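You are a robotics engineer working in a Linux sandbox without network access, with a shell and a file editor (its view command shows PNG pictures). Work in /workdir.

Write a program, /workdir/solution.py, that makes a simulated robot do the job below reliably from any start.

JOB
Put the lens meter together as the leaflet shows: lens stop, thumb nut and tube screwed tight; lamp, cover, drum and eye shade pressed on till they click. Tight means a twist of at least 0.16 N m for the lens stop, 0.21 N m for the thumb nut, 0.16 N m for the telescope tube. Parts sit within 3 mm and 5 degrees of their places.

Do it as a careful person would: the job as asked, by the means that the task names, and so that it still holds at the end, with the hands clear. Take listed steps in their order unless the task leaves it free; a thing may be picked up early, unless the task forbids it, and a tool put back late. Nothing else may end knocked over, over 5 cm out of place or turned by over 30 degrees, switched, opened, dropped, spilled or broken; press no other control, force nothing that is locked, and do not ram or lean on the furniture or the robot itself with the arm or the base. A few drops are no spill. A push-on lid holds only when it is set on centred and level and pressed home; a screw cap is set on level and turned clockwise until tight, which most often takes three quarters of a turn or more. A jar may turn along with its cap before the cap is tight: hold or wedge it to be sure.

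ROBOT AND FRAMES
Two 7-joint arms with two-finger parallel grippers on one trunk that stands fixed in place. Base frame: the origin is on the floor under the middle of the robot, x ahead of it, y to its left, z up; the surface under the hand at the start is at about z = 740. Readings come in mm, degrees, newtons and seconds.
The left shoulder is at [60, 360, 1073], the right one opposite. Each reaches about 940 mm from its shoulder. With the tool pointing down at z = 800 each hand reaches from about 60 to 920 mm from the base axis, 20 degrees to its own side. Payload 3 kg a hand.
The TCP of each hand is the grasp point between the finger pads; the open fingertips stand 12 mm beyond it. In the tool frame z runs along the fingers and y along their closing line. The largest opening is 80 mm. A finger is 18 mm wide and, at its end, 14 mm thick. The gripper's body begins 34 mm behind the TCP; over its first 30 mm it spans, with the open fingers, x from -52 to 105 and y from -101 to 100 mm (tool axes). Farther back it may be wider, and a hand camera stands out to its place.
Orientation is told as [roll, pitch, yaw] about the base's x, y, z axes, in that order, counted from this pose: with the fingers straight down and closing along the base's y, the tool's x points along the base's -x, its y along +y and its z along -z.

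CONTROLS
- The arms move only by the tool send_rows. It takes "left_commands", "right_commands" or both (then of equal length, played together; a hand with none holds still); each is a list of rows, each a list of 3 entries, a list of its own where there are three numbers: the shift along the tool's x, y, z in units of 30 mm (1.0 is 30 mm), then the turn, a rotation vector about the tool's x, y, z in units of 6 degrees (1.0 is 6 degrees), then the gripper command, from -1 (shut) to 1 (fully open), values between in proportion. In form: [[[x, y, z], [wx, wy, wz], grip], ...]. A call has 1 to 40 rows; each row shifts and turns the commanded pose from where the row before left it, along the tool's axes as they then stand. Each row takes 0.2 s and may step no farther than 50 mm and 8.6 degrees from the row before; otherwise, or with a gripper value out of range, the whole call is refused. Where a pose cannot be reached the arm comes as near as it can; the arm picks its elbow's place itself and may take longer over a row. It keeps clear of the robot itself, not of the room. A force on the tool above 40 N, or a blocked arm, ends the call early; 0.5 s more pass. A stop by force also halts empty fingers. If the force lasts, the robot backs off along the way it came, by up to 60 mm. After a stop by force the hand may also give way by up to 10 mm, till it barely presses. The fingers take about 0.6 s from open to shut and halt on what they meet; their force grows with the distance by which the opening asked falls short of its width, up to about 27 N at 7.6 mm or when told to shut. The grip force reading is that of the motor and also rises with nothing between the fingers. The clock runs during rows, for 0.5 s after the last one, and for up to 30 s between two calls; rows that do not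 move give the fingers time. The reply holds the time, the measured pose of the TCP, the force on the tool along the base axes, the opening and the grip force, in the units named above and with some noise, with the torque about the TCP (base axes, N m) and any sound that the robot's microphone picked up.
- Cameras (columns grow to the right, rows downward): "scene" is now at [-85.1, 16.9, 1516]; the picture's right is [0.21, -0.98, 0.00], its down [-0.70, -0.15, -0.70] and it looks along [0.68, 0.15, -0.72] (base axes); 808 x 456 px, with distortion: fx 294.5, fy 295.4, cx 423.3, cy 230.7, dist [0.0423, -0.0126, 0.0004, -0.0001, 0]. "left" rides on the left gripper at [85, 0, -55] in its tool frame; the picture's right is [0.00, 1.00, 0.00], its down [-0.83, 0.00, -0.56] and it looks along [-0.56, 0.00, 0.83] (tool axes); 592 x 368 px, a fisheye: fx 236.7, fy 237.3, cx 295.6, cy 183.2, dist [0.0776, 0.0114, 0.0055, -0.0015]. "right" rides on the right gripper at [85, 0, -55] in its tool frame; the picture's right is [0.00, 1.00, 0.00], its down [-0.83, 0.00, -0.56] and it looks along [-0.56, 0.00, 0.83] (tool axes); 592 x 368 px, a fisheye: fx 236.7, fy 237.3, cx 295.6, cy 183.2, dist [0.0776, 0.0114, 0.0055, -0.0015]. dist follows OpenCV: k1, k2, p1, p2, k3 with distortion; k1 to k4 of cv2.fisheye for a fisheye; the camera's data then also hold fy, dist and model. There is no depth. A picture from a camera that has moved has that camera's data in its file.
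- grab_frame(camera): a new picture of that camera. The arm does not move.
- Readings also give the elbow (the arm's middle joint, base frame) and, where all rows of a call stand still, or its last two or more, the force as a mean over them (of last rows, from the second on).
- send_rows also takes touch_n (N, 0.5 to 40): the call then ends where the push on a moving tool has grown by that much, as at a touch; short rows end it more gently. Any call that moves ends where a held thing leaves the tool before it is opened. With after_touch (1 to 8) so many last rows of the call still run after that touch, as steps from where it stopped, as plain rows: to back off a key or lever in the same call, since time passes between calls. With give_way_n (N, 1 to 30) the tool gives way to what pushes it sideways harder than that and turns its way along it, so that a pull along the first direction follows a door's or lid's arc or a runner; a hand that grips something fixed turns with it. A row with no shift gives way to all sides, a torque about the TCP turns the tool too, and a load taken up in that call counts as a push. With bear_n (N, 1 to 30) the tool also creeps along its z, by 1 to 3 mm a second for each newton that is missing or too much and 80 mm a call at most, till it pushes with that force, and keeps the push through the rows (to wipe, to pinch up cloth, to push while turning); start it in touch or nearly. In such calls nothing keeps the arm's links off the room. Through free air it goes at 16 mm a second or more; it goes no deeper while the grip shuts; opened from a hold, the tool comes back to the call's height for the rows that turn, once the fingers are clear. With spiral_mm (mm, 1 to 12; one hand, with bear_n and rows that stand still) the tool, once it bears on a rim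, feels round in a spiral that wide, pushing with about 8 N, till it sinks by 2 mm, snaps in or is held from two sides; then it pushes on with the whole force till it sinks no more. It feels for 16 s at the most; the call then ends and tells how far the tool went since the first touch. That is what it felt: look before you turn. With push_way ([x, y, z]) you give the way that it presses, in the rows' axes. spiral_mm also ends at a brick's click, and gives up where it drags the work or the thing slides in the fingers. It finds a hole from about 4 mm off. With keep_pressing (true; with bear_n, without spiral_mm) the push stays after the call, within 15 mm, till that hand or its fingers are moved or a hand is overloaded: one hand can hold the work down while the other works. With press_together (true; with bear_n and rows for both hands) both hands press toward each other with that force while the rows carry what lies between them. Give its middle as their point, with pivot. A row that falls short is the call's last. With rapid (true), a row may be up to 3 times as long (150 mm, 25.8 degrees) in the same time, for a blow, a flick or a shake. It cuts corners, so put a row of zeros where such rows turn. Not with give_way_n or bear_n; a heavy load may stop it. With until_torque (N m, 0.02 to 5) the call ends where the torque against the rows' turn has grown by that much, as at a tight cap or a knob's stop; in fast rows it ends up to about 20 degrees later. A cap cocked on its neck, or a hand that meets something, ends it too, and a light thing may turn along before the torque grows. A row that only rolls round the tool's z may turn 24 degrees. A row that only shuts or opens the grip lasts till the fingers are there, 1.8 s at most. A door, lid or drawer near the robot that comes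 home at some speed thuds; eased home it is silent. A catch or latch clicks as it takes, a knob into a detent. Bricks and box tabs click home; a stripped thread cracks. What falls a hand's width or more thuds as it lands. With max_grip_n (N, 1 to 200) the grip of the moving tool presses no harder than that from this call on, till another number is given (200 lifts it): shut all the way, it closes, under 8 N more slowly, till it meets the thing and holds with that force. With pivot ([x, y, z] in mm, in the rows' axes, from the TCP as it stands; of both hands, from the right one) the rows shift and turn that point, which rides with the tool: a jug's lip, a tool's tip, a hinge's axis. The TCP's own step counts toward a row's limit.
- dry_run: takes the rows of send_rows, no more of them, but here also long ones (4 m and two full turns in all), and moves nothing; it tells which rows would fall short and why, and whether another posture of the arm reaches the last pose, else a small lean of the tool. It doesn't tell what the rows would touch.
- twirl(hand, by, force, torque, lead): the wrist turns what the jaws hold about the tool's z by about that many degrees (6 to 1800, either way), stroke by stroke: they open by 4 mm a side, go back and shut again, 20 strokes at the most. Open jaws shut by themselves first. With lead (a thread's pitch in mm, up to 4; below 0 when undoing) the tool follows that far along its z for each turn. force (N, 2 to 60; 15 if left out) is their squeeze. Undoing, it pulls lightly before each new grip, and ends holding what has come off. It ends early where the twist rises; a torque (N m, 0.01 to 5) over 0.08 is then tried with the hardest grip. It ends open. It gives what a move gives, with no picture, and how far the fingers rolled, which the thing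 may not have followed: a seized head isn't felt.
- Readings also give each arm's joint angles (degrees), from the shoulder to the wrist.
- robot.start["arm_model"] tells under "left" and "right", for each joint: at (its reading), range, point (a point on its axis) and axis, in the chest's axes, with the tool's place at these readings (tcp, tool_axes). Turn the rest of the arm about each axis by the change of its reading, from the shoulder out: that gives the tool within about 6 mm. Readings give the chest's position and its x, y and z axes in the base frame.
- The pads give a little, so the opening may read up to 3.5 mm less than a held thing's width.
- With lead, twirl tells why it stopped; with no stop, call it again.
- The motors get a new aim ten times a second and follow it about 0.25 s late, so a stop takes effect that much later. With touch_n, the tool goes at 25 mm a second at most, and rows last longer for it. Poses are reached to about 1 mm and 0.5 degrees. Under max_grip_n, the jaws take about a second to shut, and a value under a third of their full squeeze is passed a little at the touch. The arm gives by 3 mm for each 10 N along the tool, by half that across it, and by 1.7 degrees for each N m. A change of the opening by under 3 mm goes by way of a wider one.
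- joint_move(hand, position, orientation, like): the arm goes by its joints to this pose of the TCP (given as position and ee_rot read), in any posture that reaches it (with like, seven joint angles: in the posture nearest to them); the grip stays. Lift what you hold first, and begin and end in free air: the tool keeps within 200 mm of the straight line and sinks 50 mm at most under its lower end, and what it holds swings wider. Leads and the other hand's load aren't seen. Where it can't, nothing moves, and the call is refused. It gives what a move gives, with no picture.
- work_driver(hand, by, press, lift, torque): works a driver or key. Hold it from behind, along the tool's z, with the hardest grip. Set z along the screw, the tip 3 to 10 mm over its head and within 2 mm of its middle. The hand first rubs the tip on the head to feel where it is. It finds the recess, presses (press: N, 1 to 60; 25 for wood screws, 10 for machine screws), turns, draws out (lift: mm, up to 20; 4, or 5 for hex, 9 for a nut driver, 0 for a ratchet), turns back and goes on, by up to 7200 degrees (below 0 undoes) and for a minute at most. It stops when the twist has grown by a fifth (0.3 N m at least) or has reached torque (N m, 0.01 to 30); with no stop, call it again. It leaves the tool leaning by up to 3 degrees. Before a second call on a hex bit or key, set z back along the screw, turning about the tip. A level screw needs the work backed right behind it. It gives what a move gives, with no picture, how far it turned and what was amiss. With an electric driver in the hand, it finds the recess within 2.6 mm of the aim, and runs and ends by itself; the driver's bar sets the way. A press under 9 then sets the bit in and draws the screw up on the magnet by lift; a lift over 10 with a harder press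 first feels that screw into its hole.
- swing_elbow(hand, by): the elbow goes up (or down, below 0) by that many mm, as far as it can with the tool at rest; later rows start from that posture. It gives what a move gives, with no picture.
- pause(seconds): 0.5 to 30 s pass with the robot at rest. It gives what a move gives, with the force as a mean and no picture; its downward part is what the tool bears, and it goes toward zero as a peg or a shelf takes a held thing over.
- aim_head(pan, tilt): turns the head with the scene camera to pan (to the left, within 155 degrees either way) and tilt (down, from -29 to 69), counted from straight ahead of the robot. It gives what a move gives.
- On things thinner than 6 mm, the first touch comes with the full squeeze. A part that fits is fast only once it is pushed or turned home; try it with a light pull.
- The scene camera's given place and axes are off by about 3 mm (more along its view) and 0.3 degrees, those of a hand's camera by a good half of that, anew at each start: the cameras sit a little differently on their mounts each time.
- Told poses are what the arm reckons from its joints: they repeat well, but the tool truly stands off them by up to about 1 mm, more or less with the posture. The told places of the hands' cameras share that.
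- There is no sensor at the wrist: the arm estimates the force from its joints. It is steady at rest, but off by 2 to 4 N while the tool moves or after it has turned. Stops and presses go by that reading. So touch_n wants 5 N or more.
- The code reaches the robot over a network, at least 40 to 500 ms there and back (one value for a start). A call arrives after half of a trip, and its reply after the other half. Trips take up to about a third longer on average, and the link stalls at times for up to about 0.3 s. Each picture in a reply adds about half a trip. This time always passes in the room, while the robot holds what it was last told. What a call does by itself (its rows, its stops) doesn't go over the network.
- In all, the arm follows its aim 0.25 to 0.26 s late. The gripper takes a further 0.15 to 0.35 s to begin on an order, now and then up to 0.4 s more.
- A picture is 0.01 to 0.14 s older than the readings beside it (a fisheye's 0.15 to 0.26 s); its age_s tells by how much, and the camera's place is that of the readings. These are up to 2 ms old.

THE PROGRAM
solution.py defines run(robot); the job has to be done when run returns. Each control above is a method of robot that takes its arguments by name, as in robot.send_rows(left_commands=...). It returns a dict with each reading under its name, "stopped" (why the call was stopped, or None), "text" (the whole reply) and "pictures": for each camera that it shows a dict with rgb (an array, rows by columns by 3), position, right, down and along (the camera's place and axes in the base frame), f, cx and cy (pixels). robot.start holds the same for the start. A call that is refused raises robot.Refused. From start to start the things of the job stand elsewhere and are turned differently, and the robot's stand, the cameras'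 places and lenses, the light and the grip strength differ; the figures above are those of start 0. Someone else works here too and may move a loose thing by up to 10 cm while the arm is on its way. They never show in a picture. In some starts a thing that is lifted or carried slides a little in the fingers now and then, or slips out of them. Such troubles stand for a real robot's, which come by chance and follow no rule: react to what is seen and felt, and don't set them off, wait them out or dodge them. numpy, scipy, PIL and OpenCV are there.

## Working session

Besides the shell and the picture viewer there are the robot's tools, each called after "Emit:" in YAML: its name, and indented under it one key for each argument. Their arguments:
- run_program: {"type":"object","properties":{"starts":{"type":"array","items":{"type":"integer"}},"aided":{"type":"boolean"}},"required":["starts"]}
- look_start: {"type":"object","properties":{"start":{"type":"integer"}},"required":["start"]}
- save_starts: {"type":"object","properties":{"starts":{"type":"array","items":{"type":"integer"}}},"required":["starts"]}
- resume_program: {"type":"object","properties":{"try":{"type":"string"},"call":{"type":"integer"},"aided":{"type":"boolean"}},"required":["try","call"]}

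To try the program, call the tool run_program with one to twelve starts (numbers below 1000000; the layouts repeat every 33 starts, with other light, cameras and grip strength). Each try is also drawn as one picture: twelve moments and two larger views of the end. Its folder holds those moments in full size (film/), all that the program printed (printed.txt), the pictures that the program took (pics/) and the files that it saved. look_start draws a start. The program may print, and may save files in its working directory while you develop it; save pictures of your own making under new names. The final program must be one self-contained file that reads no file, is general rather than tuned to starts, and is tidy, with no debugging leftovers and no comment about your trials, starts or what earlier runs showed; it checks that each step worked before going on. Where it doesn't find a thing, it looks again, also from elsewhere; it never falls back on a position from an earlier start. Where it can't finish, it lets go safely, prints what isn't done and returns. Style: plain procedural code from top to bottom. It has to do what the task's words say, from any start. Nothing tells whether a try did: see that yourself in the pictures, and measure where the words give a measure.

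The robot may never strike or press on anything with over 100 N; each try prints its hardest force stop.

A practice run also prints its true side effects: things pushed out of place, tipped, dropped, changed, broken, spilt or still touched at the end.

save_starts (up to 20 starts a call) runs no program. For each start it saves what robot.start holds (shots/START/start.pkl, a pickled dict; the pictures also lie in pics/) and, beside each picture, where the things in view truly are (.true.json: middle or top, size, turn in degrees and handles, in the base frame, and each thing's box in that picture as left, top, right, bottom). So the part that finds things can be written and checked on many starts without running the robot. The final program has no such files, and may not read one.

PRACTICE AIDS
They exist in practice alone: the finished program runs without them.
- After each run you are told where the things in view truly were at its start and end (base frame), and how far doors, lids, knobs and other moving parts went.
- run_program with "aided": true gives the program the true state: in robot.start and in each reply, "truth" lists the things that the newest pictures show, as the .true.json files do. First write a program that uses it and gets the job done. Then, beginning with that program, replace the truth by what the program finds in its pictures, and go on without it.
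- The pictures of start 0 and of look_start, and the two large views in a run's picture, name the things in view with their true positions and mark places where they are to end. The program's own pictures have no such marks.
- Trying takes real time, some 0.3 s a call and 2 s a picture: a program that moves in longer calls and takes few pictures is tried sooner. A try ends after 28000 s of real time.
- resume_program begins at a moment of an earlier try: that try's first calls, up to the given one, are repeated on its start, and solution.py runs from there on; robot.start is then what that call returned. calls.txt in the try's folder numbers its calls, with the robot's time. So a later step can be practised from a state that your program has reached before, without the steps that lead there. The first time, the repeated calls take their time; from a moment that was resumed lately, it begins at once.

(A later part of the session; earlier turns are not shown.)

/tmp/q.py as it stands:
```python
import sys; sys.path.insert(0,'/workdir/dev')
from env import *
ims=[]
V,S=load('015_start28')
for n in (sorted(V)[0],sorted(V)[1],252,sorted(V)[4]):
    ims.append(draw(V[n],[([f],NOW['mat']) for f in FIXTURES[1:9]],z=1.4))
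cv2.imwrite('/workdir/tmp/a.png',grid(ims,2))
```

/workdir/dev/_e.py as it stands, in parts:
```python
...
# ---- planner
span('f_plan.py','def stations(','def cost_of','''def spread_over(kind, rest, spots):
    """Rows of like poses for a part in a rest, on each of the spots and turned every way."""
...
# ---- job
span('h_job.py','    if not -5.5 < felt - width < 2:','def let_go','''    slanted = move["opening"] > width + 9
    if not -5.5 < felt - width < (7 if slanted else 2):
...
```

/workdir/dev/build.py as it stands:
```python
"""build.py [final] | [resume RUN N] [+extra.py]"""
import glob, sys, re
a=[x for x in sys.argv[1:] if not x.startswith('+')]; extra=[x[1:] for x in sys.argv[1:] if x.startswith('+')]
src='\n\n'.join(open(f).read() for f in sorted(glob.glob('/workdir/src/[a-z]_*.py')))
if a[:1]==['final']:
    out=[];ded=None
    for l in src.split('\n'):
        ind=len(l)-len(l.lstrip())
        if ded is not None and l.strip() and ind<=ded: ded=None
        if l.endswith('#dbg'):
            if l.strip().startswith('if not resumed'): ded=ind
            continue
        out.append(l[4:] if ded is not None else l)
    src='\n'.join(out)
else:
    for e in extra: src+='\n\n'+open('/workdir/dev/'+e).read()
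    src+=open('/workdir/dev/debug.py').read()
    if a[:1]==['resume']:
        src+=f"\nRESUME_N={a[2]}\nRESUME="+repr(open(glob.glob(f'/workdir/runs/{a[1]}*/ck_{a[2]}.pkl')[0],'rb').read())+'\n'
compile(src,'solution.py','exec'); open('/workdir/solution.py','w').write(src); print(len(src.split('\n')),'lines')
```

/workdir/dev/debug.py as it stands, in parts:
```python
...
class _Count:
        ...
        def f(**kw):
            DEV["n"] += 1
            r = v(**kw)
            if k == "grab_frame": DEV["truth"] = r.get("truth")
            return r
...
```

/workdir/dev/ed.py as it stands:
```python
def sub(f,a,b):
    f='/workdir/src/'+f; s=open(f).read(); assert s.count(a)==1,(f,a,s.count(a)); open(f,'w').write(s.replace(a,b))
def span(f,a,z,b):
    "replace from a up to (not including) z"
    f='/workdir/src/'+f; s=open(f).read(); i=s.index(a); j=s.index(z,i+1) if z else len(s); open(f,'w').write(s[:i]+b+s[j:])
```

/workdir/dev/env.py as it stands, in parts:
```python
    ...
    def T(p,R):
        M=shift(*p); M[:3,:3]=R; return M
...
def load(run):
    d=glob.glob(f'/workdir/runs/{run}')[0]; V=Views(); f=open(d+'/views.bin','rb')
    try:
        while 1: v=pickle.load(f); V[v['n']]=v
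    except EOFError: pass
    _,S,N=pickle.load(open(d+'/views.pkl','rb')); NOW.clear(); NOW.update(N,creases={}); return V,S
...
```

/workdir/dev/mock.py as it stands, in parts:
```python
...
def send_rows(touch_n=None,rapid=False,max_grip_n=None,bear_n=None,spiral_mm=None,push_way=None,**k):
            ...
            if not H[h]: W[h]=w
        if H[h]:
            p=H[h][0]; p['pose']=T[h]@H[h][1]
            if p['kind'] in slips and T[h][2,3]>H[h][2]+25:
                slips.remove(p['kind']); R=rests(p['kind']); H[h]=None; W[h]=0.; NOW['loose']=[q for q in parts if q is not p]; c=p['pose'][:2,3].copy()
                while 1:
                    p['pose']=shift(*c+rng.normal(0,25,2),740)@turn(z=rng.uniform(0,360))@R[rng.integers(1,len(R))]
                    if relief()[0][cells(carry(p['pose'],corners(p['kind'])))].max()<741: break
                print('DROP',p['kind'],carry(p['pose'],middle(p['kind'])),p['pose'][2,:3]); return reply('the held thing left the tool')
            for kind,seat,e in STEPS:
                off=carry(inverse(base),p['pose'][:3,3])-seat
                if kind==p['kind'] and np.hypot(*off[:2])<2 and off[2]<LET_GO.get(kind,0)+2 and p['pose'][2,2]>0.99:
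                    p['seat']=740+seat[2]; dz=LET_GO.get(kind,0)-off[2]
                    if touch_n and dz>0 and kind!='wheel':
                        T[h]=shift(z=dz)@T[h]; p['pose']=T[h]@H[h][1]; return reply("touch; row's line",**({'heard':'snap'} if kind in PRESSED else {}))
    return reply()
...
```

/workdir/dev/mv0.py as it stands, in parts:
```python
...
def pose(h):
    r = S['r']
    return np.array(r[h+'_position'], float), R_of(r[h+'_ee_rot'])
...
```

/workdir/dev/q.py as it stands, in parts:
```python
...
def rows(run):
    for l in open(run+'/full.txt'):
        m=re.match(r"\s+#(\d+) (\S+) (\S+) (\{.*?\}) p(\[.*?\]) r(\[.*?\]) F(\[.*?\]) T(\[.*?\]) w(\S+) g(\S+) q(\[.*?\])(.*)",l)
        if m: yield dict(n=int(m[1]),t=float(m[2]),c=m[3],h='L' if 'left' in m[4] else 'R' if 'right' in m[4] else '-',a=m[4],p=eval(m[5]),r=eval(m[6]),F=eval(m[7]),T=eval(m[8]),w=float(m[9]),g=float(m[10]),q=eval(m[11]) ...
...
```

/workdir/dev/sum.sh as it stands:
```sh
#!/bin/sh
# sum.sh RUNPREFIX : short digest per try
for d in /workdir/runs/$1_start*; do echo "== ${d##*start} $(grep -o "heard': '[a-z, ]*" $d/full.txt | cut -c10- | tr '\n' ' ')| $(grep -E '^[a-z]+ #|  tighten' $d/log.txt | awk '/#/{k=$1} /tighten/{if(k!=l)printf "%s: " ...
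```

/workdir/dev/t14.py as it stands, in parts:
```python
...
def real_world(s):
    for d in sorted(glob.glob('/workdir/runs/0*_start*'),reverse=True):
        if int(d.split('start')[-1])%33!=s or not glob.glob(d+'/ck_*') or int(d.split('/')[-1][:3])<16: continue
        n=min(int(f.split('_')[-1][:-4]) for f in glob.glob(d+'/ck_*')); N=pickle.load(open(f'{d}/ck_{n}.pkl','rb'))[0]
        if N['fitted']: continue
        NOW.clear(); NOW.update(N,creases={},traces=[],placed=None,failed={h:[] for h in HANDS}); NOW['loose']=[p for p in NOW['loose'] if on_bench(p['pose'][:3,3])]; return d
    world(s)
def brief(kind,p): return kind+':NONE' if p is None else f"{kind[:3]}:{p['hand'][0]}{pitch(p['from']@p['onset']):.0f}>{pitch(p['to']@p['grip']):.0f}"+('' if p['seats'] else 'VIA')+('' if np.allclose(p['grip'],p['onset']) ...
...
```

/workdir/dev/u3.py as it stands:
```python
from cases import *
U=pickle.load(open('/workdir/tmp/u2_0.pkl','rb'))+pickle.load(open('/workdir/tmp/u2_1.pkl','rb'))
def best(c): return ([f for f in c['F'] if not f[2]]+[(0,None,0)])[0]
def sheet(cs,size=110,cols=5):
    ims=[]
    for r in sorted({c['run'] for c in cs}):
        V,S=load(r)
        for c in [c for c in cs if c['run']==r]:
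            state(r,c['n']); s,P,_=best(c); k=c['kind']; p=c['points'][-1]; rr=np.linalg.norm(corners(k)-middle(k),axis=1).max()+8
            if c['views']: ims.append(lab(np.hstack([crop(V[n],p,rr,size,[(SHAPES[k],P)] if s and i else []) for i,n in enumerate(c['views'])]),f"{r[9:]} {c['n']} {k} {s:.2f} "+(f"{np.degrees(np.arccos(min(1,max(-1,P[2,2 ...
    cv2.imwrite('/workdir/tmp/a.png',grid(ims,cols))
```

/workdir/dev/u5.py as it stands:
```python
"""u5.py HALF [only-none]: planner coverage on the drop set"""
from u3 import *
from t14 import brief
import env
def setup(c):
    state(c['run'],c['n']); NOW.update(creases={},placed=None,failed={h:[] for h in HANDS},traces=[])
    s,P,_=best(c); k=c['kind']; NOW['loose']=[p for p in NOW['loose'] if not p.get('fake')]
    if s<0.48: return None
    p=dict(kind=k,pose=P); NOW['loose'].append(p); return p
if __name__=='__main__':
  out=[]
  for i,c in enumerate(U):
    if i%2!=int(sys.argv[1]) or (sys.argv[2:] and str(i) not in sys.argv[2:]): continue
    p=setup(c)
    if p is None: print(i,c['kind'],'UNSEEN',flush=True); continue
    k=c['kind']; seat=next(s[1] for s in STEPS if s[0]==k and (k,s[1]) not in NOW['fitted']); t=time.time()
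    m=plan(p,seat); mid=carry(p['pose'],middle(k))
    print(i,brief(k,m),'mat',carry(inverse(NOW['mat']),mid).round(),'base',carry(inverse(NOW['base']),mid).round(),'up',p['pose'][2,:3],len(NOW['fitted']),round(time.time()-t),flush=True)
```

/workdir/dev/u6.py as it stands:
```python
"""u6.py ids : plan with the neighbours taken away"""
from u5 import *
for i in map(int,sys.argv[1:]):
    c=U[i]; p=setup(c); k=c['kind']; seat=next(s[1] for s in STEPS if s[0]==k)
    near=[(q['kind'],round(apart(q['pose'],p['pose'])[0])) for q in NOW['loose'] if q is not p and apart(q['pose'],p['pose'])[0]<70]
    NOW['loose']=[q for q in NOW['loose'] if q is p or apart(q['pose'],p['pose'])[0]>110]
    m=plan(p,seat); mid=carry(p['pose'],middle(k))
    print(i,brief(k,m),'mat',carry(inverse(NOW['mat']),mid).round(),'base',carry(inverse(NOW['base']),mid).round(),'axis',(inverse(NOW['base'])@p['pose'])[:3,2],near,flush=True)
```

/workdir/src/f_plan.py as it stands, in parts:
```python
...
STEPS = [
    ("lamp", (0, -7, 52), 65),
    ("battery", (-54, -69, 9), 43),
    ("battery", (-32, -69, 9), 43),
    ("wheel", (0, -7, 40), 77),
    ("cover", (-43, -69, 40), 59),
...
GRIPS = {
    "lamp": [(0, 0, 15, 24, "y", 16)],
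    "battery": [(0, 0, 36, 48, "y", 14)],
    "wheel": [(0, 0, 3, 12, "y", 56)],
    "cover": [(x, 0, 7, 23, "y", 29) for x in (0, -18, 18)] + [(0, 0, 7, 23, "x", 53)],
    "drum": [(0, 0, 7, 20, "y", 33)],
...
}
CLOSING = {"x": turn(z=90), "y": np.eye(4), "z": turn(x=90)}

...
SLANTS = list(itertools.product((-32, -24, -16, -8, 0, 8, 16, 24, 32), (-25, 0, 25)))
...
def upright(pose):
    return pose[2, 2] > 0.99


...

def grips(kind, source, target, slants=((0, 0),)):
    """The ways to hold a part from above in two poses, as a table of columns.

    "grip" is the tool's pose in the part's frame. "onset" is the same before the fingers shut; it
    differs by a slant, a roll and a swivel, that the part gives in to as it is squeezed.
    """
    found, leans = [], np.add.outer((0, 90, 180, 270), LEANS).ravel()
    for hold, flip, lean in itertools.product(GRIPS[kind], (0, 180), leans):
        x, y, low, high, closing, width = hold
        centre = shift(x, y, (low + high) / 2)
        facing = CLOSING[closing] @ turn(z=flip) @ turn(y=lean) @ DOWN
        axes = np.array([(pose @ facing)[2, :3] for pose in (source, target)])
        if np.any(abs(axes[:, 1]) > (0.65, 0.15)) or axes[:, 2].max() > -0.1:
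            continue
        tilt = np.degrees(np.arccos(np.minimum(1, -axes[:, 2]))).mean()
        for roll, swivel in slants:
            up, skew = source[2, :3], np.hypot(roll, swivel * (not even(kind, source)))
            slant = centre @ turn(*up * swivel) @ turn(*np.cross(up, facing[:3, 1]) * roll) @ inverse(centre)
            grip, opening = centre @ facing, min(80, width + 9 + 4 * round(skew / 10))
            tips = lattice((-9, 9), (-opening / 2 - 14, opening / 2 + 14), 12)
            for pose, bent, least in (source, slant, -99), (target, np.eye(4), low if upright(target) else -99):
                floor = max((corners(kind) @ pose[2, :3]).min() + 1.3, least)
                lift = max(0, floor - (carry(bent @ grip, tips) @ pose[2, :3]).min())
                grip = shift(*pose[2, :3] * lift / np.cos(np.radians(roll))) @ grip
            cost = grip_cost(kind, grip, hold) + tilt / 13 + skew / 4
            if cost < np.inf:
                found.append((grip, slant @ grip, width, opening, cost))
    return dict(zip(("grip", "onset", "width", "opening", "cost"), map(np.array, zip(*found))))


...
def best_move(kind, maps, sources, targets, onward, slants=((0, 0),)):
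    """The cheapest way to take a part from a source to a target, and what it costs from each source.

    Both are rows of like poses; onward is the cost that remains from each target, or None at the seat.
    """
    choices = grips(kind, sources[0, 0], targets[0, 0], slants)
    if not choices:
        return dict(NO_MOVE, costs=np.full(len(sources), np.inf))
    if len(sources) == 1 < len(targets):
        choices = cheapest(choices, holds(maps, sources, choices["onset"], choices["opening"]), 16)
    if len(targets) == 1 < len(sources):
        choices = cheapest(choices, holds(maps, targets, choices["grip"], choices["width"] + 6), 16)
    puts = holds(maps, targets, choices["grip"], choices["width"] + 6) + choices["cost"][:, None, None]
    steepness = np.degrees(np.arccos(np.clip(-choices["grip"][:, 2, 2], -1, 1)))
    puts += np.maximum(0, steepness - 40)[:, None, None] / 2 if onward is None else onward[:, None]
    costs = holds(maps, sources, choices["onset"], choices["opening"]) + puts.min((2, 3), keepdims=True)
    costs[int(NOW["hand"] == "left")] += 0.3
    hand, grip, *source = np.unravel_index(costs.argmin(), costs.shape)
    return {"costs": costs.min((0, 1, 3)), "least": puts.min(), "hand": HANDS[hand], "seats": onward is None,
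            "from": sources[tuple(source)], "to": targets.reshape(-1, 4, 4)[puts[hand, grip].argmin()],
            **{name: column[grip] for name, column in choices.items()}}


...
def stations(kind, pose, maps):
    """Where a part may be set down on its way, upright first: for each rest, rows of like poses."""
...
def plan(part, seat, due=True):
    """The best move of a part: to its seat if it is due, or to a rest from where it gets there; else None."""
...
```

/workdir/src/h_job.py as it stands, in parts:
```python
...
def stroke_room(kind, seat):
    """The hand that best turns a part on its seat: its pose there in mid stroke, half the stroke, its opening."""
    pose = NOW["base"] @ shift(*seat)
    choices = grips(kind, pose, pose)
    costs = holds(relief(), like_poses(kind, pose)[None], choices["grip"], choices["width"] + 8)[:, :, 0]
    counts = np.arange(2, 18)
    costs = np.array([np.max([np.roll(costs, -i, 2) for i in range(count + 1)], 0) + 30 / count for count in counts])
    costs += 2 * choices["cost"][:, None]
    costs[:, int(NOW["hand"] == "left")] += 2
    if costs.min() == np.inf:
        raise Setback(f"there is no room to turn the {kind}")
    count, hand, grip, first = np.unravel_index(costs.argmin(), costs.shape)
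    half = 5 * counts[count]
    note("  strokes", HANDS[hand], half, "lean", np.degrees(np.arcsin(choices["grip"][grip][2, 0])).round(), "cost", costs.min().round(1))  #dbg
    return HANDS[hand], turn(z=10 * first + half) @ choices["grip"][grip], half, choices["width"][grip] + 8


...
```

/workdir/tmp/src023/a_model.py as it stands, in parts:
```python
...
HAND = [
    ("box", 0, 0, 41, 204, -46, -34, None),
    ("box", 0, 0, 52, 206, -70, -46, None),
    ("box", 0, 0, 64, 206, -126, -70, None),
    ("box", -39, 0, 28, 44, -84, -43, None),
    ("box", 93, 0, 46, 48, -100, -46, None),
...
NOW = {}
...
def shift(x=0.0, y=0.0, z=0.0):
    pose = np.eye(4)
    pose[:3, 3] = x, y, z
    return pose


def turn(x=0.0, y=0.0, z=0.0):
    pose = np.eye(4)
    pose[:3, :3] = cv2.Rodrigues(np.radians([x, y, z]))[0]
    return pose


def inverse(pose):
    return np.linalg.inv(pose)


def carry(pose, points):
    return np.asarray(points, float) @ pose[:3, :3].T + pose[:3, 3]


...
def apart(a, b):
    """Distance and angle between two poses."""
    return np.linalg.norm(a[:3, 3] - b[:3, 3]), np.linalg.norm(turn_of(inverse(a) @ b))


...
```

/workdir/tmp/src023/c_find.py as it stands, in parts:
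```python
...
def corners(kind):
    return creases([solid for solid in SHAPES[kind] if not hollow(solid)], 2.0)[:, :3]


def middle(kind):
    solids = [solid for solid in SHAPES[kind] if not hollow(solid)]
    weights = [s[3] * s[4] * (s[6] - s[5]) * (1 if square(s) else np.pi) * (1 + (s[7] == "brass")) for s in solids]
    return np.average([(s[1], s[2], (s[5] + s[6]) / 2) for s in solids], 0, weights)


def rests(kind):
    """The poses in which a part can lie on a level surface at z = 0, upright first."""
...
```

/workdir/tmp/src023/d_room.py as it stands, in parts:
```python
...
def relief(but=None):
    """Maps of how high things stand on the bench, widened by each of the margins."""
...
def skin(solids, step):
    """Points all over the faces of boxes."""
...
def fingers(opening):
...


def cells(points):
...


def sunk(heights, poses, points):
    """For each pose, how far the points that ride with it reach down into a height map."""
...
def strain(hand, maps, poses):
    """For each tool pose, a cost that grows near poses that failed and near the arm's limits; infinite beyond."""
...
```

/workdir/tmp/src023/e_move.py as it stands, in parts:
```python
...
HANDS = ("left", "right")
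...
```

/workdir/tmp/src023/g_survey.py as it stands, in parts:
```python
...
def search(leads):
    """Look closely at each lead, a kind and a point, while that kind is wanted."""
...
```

```bash
cd /workdir/dev && cat q.py; cat > sl.py <<'E'
from q import *
n=0
for d in sorted(glob.glob('/workdir/runs/0[12]*_start*')):
    if int(d.split('/')[-1][:3]) in (18,) or int(d.split('/')[-1][:3])<15: continue
    try: R=list(rows(d))
    except Exception as e: continue
    n+=1; L=open(d+'/log.txt').read()
    for i,r in enumerate(R):
        if 'left the tool' in r['s']:
            j=max(k for k in range(i) if R[k-1]['w']>R[k]['w']+3 and k>0)
            m=re.search(r'SETBACK %d (.*)'%r['n'],L); f=re.search(r'\nfound (?!base)(.*)',L[m.end():]) if m else None
            print(d[14:],r['n'],'moved',np.round(np.subtract(r['p'],R[j]['p'])),'at',np.round(r['p']),m and m[1],'|',f and f[1])
print(n)
E
python sl.py
```

```text
import re,sys,glob,numpy as np
def rows(run):
    for l in open(run+'/full.txt'):
        m=re.match(r"\s+#(\d+) (\S+) (\S+) (\{.*?\}) p(\[.*?\]) r(\[.*?\]) F(\[.*?\]) T(\[.*?\]) w(\S+) g(\S+) q(\[.*?\])(.*)",l)
        if m: yield dict(n=int(m[1]),t=float(m[2]),c=m[3],h='L' if 'left' in m[4] else 'R' if 'right' in m[4] else '-',a=m[4],p=eval(m[5]),r=eval(m[6]),F=eval(m[7]),T=eval(m[8]),w=float(m[9]),g=float(m[10]),q=eval(m[11]),s=m[12])
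if __name__=='__main__':
    for run in sorted(glob.glob('/workdir/runs/'+sys.argv[1])):
        R=[r for r in rows(run) if r['h']!='-']; Q=np.array([r['q'] for r in R])
        print(run[-12:],len(Q),'q2<0: %.2f'%(Q[:,1]<0).mean(),'|q3|>60: %.2f'%(abs(Q[:,2])>60).mean(),'q3 pct',np.percentile(Q[:,2],[0,10,50,90,100]))
015_start28 248 moved [ -0.   0. 152.] at [563. 141. 928.] None | None
015_start3 173 moved [ -1.   0. 179.] at [ 693. -354.  934.] None | None
015_start7 134 moved [1. 1. 3.] at [606.  66. 835.] None | None
016_start1 49 moved [ 10. -19. 106.] at [537.  43. 894.] the battery slipped | battery 0.64 [532.  89. 747.] up [-1.  0. -0.]
016_start30 356 moved [-100. -241.  127.] at [615.  91. 893.] the pin slipped | pin 0.71 [679. 240. 745.] up [-1.  0.  0.]
016_start8 225 moved [ -0.   1. 174.] at [744. 286. 931.] the table slipped | table 0.83 [783. 301. 749.] 
016_start8 676 moved [ -4. 209. 208.] at [ 655. -165.  963.] the shade slipped | None
019_start17 381 moved [  6.  11. 184.] at [ 525. -356.  940.] the nut slipped | nut 0.59 [ 520. -367.  749.] 
019_start22 120 moved [-43. -33. 135.] at [ 711. -280.  897.] the drum slipped | drum 0.86 [ 745. -250.  750.] 
019_start22 473 moved [-12.  16. 184.] at [ 610. -562.  948.] the bridge slipped | bridge 0.86 [ 603. -581.  751.] 
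019_start28 87 moved [ -2.  -7. 120.] at [652. 159. 876.] the wheel slipped | wheel 0.87 [647. 165. 746.] up [-0. -0. -1.]
019_start3 571 moved [  2.   1. 152.] at [530. -24. 928.] the tube slipped | tube 0.5 [ 846. -370.  756.] up [-1.  0. -0.]
019_start3 783 moved [  1.   0. 156.] at [ 497. -160.  912.] the tube slipped | tube 0.65 [ 486. -161.  756.] up [-1.  0.  0.]
019_start31 68 moved [-21.  -3. 118.] at [778.  19. 910.] the battery slipped | battery 0.72 [743.  65. 747.] up [-1.  0. -0.]
020_start21 406 moved [  2.   4. 185.] at [ 541. -366.  949.] the bridge slipped | bridge 0.8 [ 521. -366.  751.] 
020_start21 465 moved [  5.   1. 184.] at [ 462. -200.  939.] the nut slipped | nut 0.62 [ 451. -355.  755.] up [-1. -0.  0.]
020_start27 605 moved [-50. 172. 188.] at [ 614. -181.  956.] the eyepiece slipped | eyepiece 0.74 [ 703. -418.  755.] up [-0.97 -0.    0.26]
020_start31 276 moved [-14.   5.  18.] at [784.  90. 772.] the pad slipped | pad 0.79 [797.  87. 747.] 
020_start32 233 moved [-22. -26. 149.] at [776. 213. 907.] the table slipped | table 0.89 [788. 276. 747.] up [-0.  1.  0.]
022_start17 30 moved [ 18.  34. 184.] at [ 606. -205.  947.] the bridge slipped | bridge 0.79 [ 529. -230.  751.] 
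022_start4 235 moved [ -1.   0. 148.] at [ 725. -268.  924.] the tube slipped | tube 0.59 [ 765. -230.  756.] up [-1.  0.  0.]
66
```

```bash
cd /workdir/dev && cat > _t.py <<'E'
from u5 import *
for k in [k for k in dict.fromkeys(s[0] for s in STEPS)]:
    NOW['creases']={}
    R=rests(k); print(k,[tuple(r[2,:3].round(2).tolist()) for r in R]); print(np.array([[len(grips(k,a,b).get('cost',[])) for b in R] for a in R]).tolist())
c=U[20]; p=setup(c); print([(q['kind'],carry(inverse(NOW['mat']),q['pose'][:3,3]).round()) for q in NOW['loose'] if apart(q['pose'],p['pose'])[0]<200]); print(NOW['mat'][:3,3])
NOW['loose']=[p]; print(brief('lamp',plan(p,STEPS[0][1])))
E
OMP_NUM_THREADS=1 python _t.py
```

```text
lamp [(0.0, 0.0, 1.0), (-0.99, 0.0, 0.15), (-0.0, 0.0, -1.0)]
[[42, 22, 0], [18, 42, 12], [0, 10, 42]]
battery [(0.0, 0.0, 1.0), (-1.0, 0.0, 0.0), (-0.0, 0.0, -1.0)]
[[42, 20, 0], [20, 34, 12], [0, 12, 28]]
wheel [(0.0, 0.0, 1.0), (-0.0, 0.0, -1.0), (-1.0, 0.0, 0.0)]
[[42, 0, 20], [0, 42, 20], [20, 20, 42]]
cover [(0.0, 0.0, 1.0), (-0.0, 0.0, -1.0), (-0.0, 1.0, 0.0), (-0.0, -1.0, 0.0), (-1.0, 0.0, 0.0), (1.0, 0.0, 0.0)]
[[148, 0, 20, 20, 50, 50], [0, 144, 20, 20, 50, 50], [20, 20, 42, 0, 0, 0], [20, 20, 0, 42, 0, 0], [52, 50, 0, 0, 100, 0], [52, 50, 0, 0, 0, 100]]
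drum [(0.0, 0.0, 1.0), (-0.0, 0.0, -1.0), (-1.0, 0.0, 0.0)]
[[42, 0, 20], [0, 42, 20], [20, 20, 42]]
stop [(0.0, 0.0, 1.0), (-1.0, 0.0, 0.0), (-0.0, 0.0, -1.0)]
[[42, 20, 0], [20, 42, 20], [0, 20, 42]]
table [(0.0, 0.0, 1.0), (-0.0, 1.0, 0.0), (-0.0, -1.0, 0.0), (-0.0, 0.0, -1.0), (1.0, 0.0, 0.0), (-1.0, 0.0, 0.0)]
[[170, 0, 0, 0, 74, 74], [0, 70, 0, 0, 32, 32], [0, 0, 70, 0, 32, 32], [0, 0, 0, 158, 74, 74], [78, 32, 32, 74, 193, 0], [78, 32, 32, 74, 0, 193]]
pad [(0.0, 0.0, 1.0), (-0.0, 0.0, -1.0), (-1.0, 0.0, 0.0), (1.0, 0.0, 0.0), (-0.0, 1.0, 0.0), (-0.0, -1.0, 0.0)]
[[304, 0, 40, 40, 104, 104], [0, 260, 28, 28, 90, 90], [32, 28, 84, 0, 0, 0], [32, 28, 0, 84, 0, 0], [106, 90, 0, 0, 204, 0], [106, 90, 0, 0, 0, 204]]
arm [(0.0, 0.0, 1.0), (-1.0, 0.03, 0.0), (1.0, 0.03, 0.0), (-0.0, 0.12, -0.99), (-0.0, -1.0, 0.0), (-0.0, 1.0, 0.0)]
[[110, 0, 0, 0, 36, 34], [12, 46, 0, 0, 28, 14], [12, 0, 46, 0, 28, 14], [0, 0, 0, 76, 30, 40], [36, 28, 28, 30, 122, 0], [34, 14, 14, 40, 0, 86]]
pin [(0.0, 0.0, 1.0), (-1.0, 0.0, 0.0), (-0.0, 0.0, -1.0)]
[[42, 20, 0], [12, 42, 10], [0, 10, 42]]
bridge [(0.0, 0.0, 1.0), (-0.0, 0.0, -1.0), (-0.0, -1.0, 0.0), (1.0, 0.0, 0.0), (-1.0, 0.0, 0.0)]
[[96, 0, 34, 0, 0], [0, 62, 28, 0, 0], [34, 28, 62, 0, 0], [14, 0, 0, 0, 0], [14, 0, 0, 0, 0]]
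nut [(0.0, 0.0, 1.0), (-0.0, 0.0, -1.0), (-1.0, 0.0, 0.0)]
[[42, 0, 20], [0, 42, 20], [20, 20, 42]]
tube [(0.0, 0.0, 1.0), (-1.0, 0.0, 0.0), (-0.0, 0.0, -1.0)]
[[42, 20, 0], [20, 30, 14], [0, 14, 26]]
eyepiece [(0.0, 0.0, 1.0), (-0.0, 0.0, -1.0), (-1.0, 0.0, 0.0)]
[[42, 0, 20], [0, 42, 20], [20, 20, 42]]
shade [(0.0, 0.0, 1.0), (-0.0, 0.0, -1.0), (-0.98, 0.0, 0.21)]
[[42, 0, 22], [0, 42, 16], [22, 16, 40]]
[('cover', array([ -6., 160.,   0.])), ('stop', array([-50., 277.,   0.])), ('pin', array([  5., 115.,   0.])), ('pin', array([ 62., 296.,   0.])), ('battery', array([ 74., 233.,   0.])), ('battery', array([-84., 327.,   0.])), ('pin', array([-42., 346.,   0.])), ('tube', array([-133.,  288.,   16.])), ('lamp', array([-20., 287.,  24.]))]
[ 626.93 -111.11  740.  ]
lamp:NONE
```

```bash
cd /workdir/dev && cat > _t.py <<'E'
from ed import *
sub('f_plan.py','''CLOSING = {''','''
# Further holds, by which a part is only turned over or moved to more room.
SPARE_GRIPS = {
    "lamp": [(0, 0, 0, 24, "z", 24)],
    "battery": [(0, 0, 0, 12, "y", 14), (0, 0, 0, 48, "z", 48)],
    "wheel": [(-20, 0, 0, 12, "z", 12)],
    "drum": [(-5, 0, 0, 20, "z", 20)],
    "stop": [(0, 0, 0, 13, "y", 33), (-4, 0, 0, 45, "z", 45)],
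    "pin": [(0, 0, 0, 25.6, "z", 25.6)],
    "tube": [(0, 0, 9, 22, "y", 32), (-8, 0, 0, 45, "z", 45)],
    "nut": [(-3, 0, 0, 15, "z", 15)],
    "eyepiece": [(-4, 0, 0, 32, "z", 32)],
    "shade": [(-14, 0, 0, 15, "z", 15)],
}
CLOSING = {''')
sub('f_plan.py','def grips(kind, source, target, slants=((0, 0),)):','def grips(kind, source, target, seats=False, slants=((0, 0),)):')
sub('f_plan.py','''    """The ways to hold a part from above in two poses, as a table of columns.
''','''    """The ways to hold a part from above in two poses, of which the second may be its seat, as a table of columns.
''')
sub('f_plan.py','''    for hold, flip, lean in itertools.product(GRIPS[kind], (0, 180), leans):
''','''    spare = [] if seats else SPARE_GRIPS.get(kind, [])
    for hold, flip, lean in itertools.product(GRIPS[kind] + spare, (0, 180), leans):
''')
sub('f_plan.py','''            for pose, bent, least in (source, slant, -99), (target, np.eye(4), low if upright(target) else -99):
''','''            for pose, bent, least in 2 * [(source, slant, -99), (target, np.eye(4), low if seats else -99)]:
''')
sub('f_plan.py','tilt / 13 + skew / 4\n','tilt / 13 + skew / 4 + 4 * (hold in spare)\n')
sub('f_plan.py','targets[0, 0], slants)','targets[0, 0], onward is None, slants)')
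sub('f_plan.py','(0.65, 0.15)','(0.65, 0.22)')
sub('h_job.py','grips(kind, pose, pose)','grips(kind, pose, pose, seats=True)')
E
python _t.py; grep -n "upright(" ../src/*.py; OMP_NUM_THREADS=1 python u6.py 8 12 20 22 58 66 96 122 27 103 107 113; cat > _t.py <<'E'
from t14 import *
st,_=pickle.load(open('/workdir/runs/022_start4/ck_268.pkl','rb')); NOW.update(st,creases={})
p=[p for p in NOW['loose'] if p['kind']=='tube'][0]; t=time.time(); m=plan(p,(0,-7,125)); print(brief('tube',m),m and m['width'],time.time()-t)
E
OMP_NUM_THREADS=1 python _t.py
```

```text
../src/f_plan.py:95:def upright(pose):
8 sto:l-8>-8VIA(18) mat [71. 40. 17.] base [-99.   4.  17.] axis [0.22 0.98 0.  ] [('drum', 65), ('cover', 54)]
12 pin:NONE mat [-150.  162.    5.] base [-197. -228.    5.] axis [ 0.69  0.72 -0.  ] []
20 lam:r-0>0VIA(29) mat [-20. 287.  12.] base [-289.  -38.   12.] axis [ 0. -0. -1.] [('stop', 39), ('pin', 67)]
22 eyepiece:NONE mat [29. 14. 55.] base [-17.  17.  55.] axis [-0.49 -0.87 -0.  ] []
58 sto:l-18>0VIA(14) mat [-114.  254.   32.] base [-308. -139.   32.] axis [ 0.62  0.72 -0.31] []
66 shade:NONE mat [ 42. -29.  59.] base [30.  6. 59.] axis [ 0.67  0.33 -0.66] []
96 lamp:NONE mat [-81. -14.   8.] base [ -18. -108.    8.] axis [0.3  0.94 0.15] [('arm', 53)]
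122 cover:NONE mat [-65. 163.  20.] base [-180. -107.   20.] axis [-0.07 -0.32 -0.94] [('battery', 68)]
27 pin:NONE mat [-29. -59.  46.] base [ 57. -40.  46.] axis [ 0.85  0.49 -0.18] []
103 lamp:NONE mat [ 84. -17.  48.] base [ 6. 37. 48.] axis [ 0.85 -0.51  0.15] []
107 pin:NONE mat [ 34. -38.  45.] base [ 22. -14.  45.] axis [-0.14 -0.99  0.  ] []
113 eyepiece:NONE mat [ 104. -545.   15.] base [533.   2.  15.] axis [-0.48 -0.87 -0.  ] []
tub:r-8>-8VIA[ -0. -24.   0.](21) 45 4.564087629318237
```

```bash
cd /workdir/dev && cat > _t.py <<'E'
from ed import *
sub('f_plan.py','''def upright(pose):
    return pose[2, 2] > 0.99


''','')
sub('f_plan.py','''    spare = [] if seats else SPARE_GRIPS.get(kind, [])
''','''    x, y, low, high, *line = GRIPS[kind][0]
    spare = [] if seats else SPARE_GRIPS.get(kind, []) + [(x, y, low + off, high + off, *line) for off in (-7, 7)]
''')
E
python _t.py; time OMP_NUM_THREADS=1 python u6.py 8 12 20 22 58 66 96 122 27 103 107 113; cat ../tmp/u5_?.txt | wc -l
```

```text
8 sto:l-8>-8VIA(18) mat [71. 40. 17.] base [-99.   4.  17.] axis [0.22 0.98 0.  ] [('drum', 65), ('cover', 54)]
12 pin:NONE mat [-150.  162.    5.] base [-197. -228.    5.] axis [ 0.69  0.72 -0.  ] []
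20 lam:l-41>58VIA(28) mat [-20. 287.  12.] base [-289.  -38.   12.] axis [ 0. -0. -1.] [('stop', 39), ('pin', 67)]
22 eyepiece:NONE mat [29. 14. 55.] base [-17.  17.  55.] axis [-0.49 -0.87 -0.  ] []
58 sto:l-18>0VIA(14) mat [-114.  254.   32.] base [-308. -139.   32.] axis [ 0.62  0.72 -0.31] []
66 shade:NONE mat [ 42. -29.  59.] base [30.  6. 59.] axis [ 0.67  0.33 -0.66] []
96 lamp:NONE mat [-81. -14.   8.] base [ -18. -108.    8.] axis [0.3  0.94 0.15] [('arm', 53)]
122 cover:NONE mat [-65. 163.  20.] base [-180. -107.   20.] axis [-0.07 -0.32 -0.94] [('battery', 68)]
27 pin:r-31>-41VIA[-23.  -2. -12.](35) mat [-29. -59.  46.] base [ 57. -40.  46.] axis [ 0.85  0.49 -0.18] []
103 lamp:NONE mat [ 84. -17.  48.] base [ 6. 37. 48.] axis [ 0.85 -0.51  0.15] []
107 pin:NONE mat [ 34. -38.  45.] base [ 22. -14.  45.] axis [-0.14 -0.99  0.  ] []
113 eyepiece:NONE mat [ 104. -545.   15.] base [533.   2.  15.] axis [-0.48 -0.87 -0.  ] []
69
real	1m10.613s
user	1m9.872s
sys	0m0.168s
```

```bash
cd /workdir/dev && cat > _t.py <<'E'
from u5 import *
for i in (96,12,122,113):
    c=U[i]; p=setup(c); k=c['kind']; NOW['loose']=[p]; maps=relief(but=p); P=p['pose']
    st=stations(k,P,maps); g=grips(k,P,st[-1][0,0],False,SLANTS); T=P@g['onset']
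    tips=np.array([sunk(maps[0],[t],fingers(o))[0] for t,o in zip(T,g['opening'])]); body=sunk(maps[0],T,skin(HAND,7))
    ok=(tips<-1)&(body<-1); print(i,k,len(T),(tips<-1).sum(),(body<-1).sum(),ok.sum(), [np.isfinite(strain(h,maps,T[ok])).sum() if ok.any() else 0 for h in HANDS])
    q=carry(inverse(NOW['base'] if i==96 else NOW['mat'])@P,corners(k)); print('  extent',q.min(0),q.max(0))
sheet([U[i] for i in (96,12,122,113,22,66,103,107,18,34,42,50,100,49)],130,3)
E
OMP_NUM_THREADS=1 python _t.py
```

```text
96 lamp 1050 0 235 0 [0, 0]
  extent [ -26.98 -120.96    0.  ] [ -6.56 -93.69  17.46]
12 pin 516 0 269 0 [0, 0]
  extent [-162.8   151.92    0.  ] [-140.99  176.01    9.89]
122 cover 3342 1668 1504 815 [np.int64(681), np.int64(597)]
  extent [-97.02 140.6   -0.  ] [-33.95 184.54  40.09]
113 eyepiece 2612 0 352 0 [0, 0]
  extent [  86.17 -560.95    0.  ] [ 124.21 -528.01   29.6 ]
```

View /workdir/tmp/a.png

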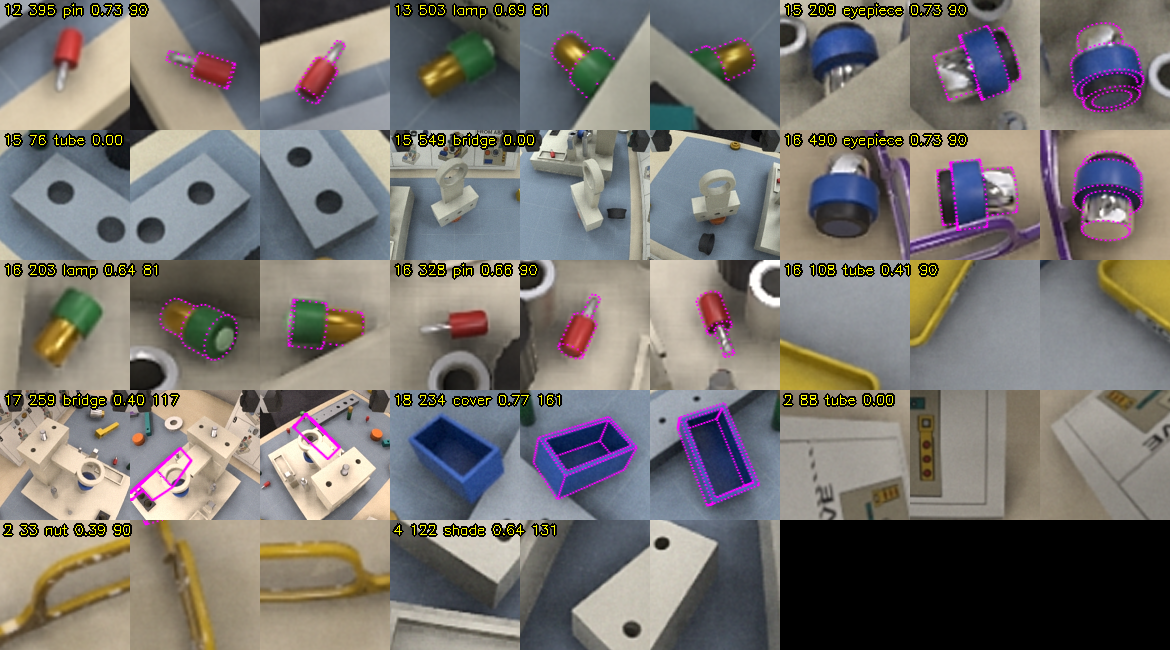

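```bash
cd /workdir/dev && pkill -f u5.py; pkill -f u5.py; cat > u7.py <<'E'
"""u7.py SEED COUNT: turn-over routes at random layouts/steps"""
from t14 import *
def case(seed):
    rng=np.random.default_rng(seed); s=int(rng.integers(33)); real_world(s); j=int(rng.integers(len(STEPS)))
    for kind,seat,e in STEPS[:j+1]:
        c=[p for p in NOW['loose'] if p['kind']==kind]
        if not c: return None
        NOW['loose']=[q for q in NOW['loose'] if q is not c[0]]; NOW['fitted'].append((kind,seat))
    NOW['fitted'].pop(); R=rests(kind); r=int(rng.integers(1,len(R))); H=relief()[0]
    while 1:
        P=shift(*c[0]['pose'][:2,3]+rng.normal(0,40,2),740)@turn(z=rng.uniform(0,360))@R[r]; h=H[cells(carry(P,corners(kind)))]
        if h.max()<741 and h.min()>739: break
    p=dict(kind=kind,pose=P); NOW['loose'].append(p); return s,p,seat
if __name__=='__main__':
  for seed in (range(int(sys.argv[1]),int(sys.argv[1])+int(sys.argv[2])) if sys.argv[1]!='ids' else map(int,sys.argv[2:])):
    c=case(seed)
    if not c: continue
    s,p,seat=c; t=time.time(); k=p['kind']; m=plan(p,seat); mid=carry(p['pose'],middle(k))
    print(seed,s,brief(k,m),'mat',carry(inverse(NOW['mat']),mid).round(),'base',carry(inverse(NOW['base']),mid).round(),'up',p['pose'][2,:3],NOW['mat'][:2,3].round(),round(time.time()-t),flush=True)
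E
(OMP_NUM_THREADS=1 timeout 570 python u7.py 0 200 > ../tmp/u7_0.txt 2>&1 &  OMP_NUM_THREADS=1 timeout 570 python u7.py 1000 200 > ../tmp/u7_1.txt 2>&1; wait); cat ../tmp/u7_?.txt | wc -l; grep -hE 'NONE|UNSEEN|Error' ../tmp/u7_?.txt; echo; grep -hE '\(([3-9][0-9])\)' ../tmp/u7_?.txt
```

```text
134
18 29 table:NONE mat [253.  83.   7.] base [-91. 196.   7.] up [-0. -1.  0.] [578. -60.] 6
33 29 table:NONE mat [252. 112.   7.] base [-121.  195.    7.] up [-0. -1.  0.] [578. -60.] 7
38 8 pad:NONE mat [228.  93.   9.] base [-80. 200.   9.] up [-1.  0.  0.] [628. -10.] 3
1011 9 drum:NONE mat [174. 109.  10.] base [-111.  120.   10.] up [-0.  0. -1.] [729. -10.] 16
1031 29 pin:NONE mat [170. -89.   9.] base [ 82. 118.   9.] up [-0.  0. -1.] [578. -60.] 17

8 23 dru:l-16>-16VIA[ -0.   0. -25.](33) mat [190.  80.  10.] base [-90. 159.  10.] up [-0.  0. -1.] [574.  40.] 20
9 13 tub:r-41>-41VIA[-16.   0.   0.](31) mat [  59. -132.   23.] base [95. 36. 23.] up [-0.  0. -1.] [628.  89.] 38
53 24 lam:r-0>0VIA(30) mat [-72.  42.  12.] base [ -43. -108.   12.] up [-0.  0. -1.] [628. -61.] 17
1001 29 pin:r16>16VIA[ 0.  0. 25.](30) mat [  74. -121.    9.] base [117.  23.   9.] up [-0.  0. -1.] [578. -60.] 20
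1052 21 dru:r-16>-16VIA[16.  3. 25.](37) mat [232.  84.  10.] base [-71. 170.  10.] up [-0.  0. -1.] [ 578. -160.] 20
```

```bash
cd /workdir/dev; (OMP_NUM_THREADS=1 timeout 575 python t14.py $(seq 0 2 32) > ../tmp/t14_0.txt 2>&1 &  OMP_NUM_THREADS=1 timeout 575 python t14.py $(seq 1 2 32) > ../tmp/t14_1.txt 2>&1; wait); sort -n ../tmp/t14_?.txt | cut -c1-200
```

```text
0  12 s 
1  13 s 
2  10 s 
3  12 s 
4  11 s 
5 arm:r-0>-0VIA[-3. 16. 25.](13) 15 s 
6 pad:r24>24VIA(10) arm:r-24>-24VIA[0. 8. 0.](10) 17 s 
7  13 s 
8  13 s 
9  15 s 
10 cov:l0>-0VIA[ 0. 16.  0.](9) 16 s 
11 dru:l-8>-8VIA[-8.  0. -0.](11) arm:l-16>-16VIA[  2.   8. -25.](13) pin:l-58>-58VIA(21) 34 s 
12  12 s 
13  14 s 
14 pad:l-49>-49VIA(17) 12 s 
15  11 s 
16  11 s 
17  12 s 
18 arm:r8>8VIA[-7. 31. 24.](27) 13 s 
19 tab:l-0>-0VIA(11) 11 s 
20 arm:r0>-0VIA[24.  0. -0.](13) 13 s 
21 bat:r32>32VIA[ 16.  -3. -25.](21) dru:l-49>-49VIA(15) tab:l-0>-0VIA[-16.   0.  -0.](14) 53 s 
22 arm:r-8>-8VIA[24. -0.  0.](15) 14 s 
23  11 s 
24  41 s 
25 pin:r-0>-0VIA[31.  7. 24.](25) 44 s 
26 tab:l-16>-16(12) 11 s 
27  11 s 
28 tab:l-16>-16(11) 11 s 
29 tab:l-0>-0VIA[-24.   0.  -0.](20) pin:r-8>-8VIA[-16.  -0.   0.](10) 46 s 
30 tab:l0>-0VIA[8. 0. 0.](15) 14 s 
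31  11 s 
32  11 s 
```

```bash
cd /workdir && python dev/build.py && rm -rf tmp/src024 && cp -r src tmp/src024 && cd dev && OMP_NUM_THREADS=1 timeout 560 python mock.py 3 tube && grep -A3 -E 'VIA|SETBACK|Trace|RESULT' ../runs/mock3/log.txt | head -30
```

```text
2109 lines
DROP tube [ 652.46 -299.25  763.26] [-0.  0. -1.]
Setback: the tube slipped.
All done.
pad #262 t=346.8 left pitch 8->8 yaw 67->-100 w56 cost 7.1  VIA [638.31 232.5 ]
  above 0.91 [-0.05 -0.14]
  near 0.92 [ 0.08 -0.01]
  width 56.0 off [-0.04 -0.03 -0.  ] [-0.01 -0.   -0.04]
--
SETBACK 515 the tube slipped
found base 0.79 [700. -17. 771.] 
     lead 0.77 tube [ 652.55 -299.33  763.26]
     lead 0.77 tube [ 652.55 -299.34  763.26]
--
tube #547 t=769.6 left pitch -49->41 yaw 136->-20 w32 cost 18.6  VIA [ 474.   -285.64]
  above 0.8 [ 0.07 -0.04]
  near 0.92 [-0.05  0.03]
  width 31.9 off [-0.06  0.01 -0.01] [ 0. -0. -0.]
--
RESULT [] 0
END real 172 cpu 172 clock 1005.0 calls 696 pics 116
```

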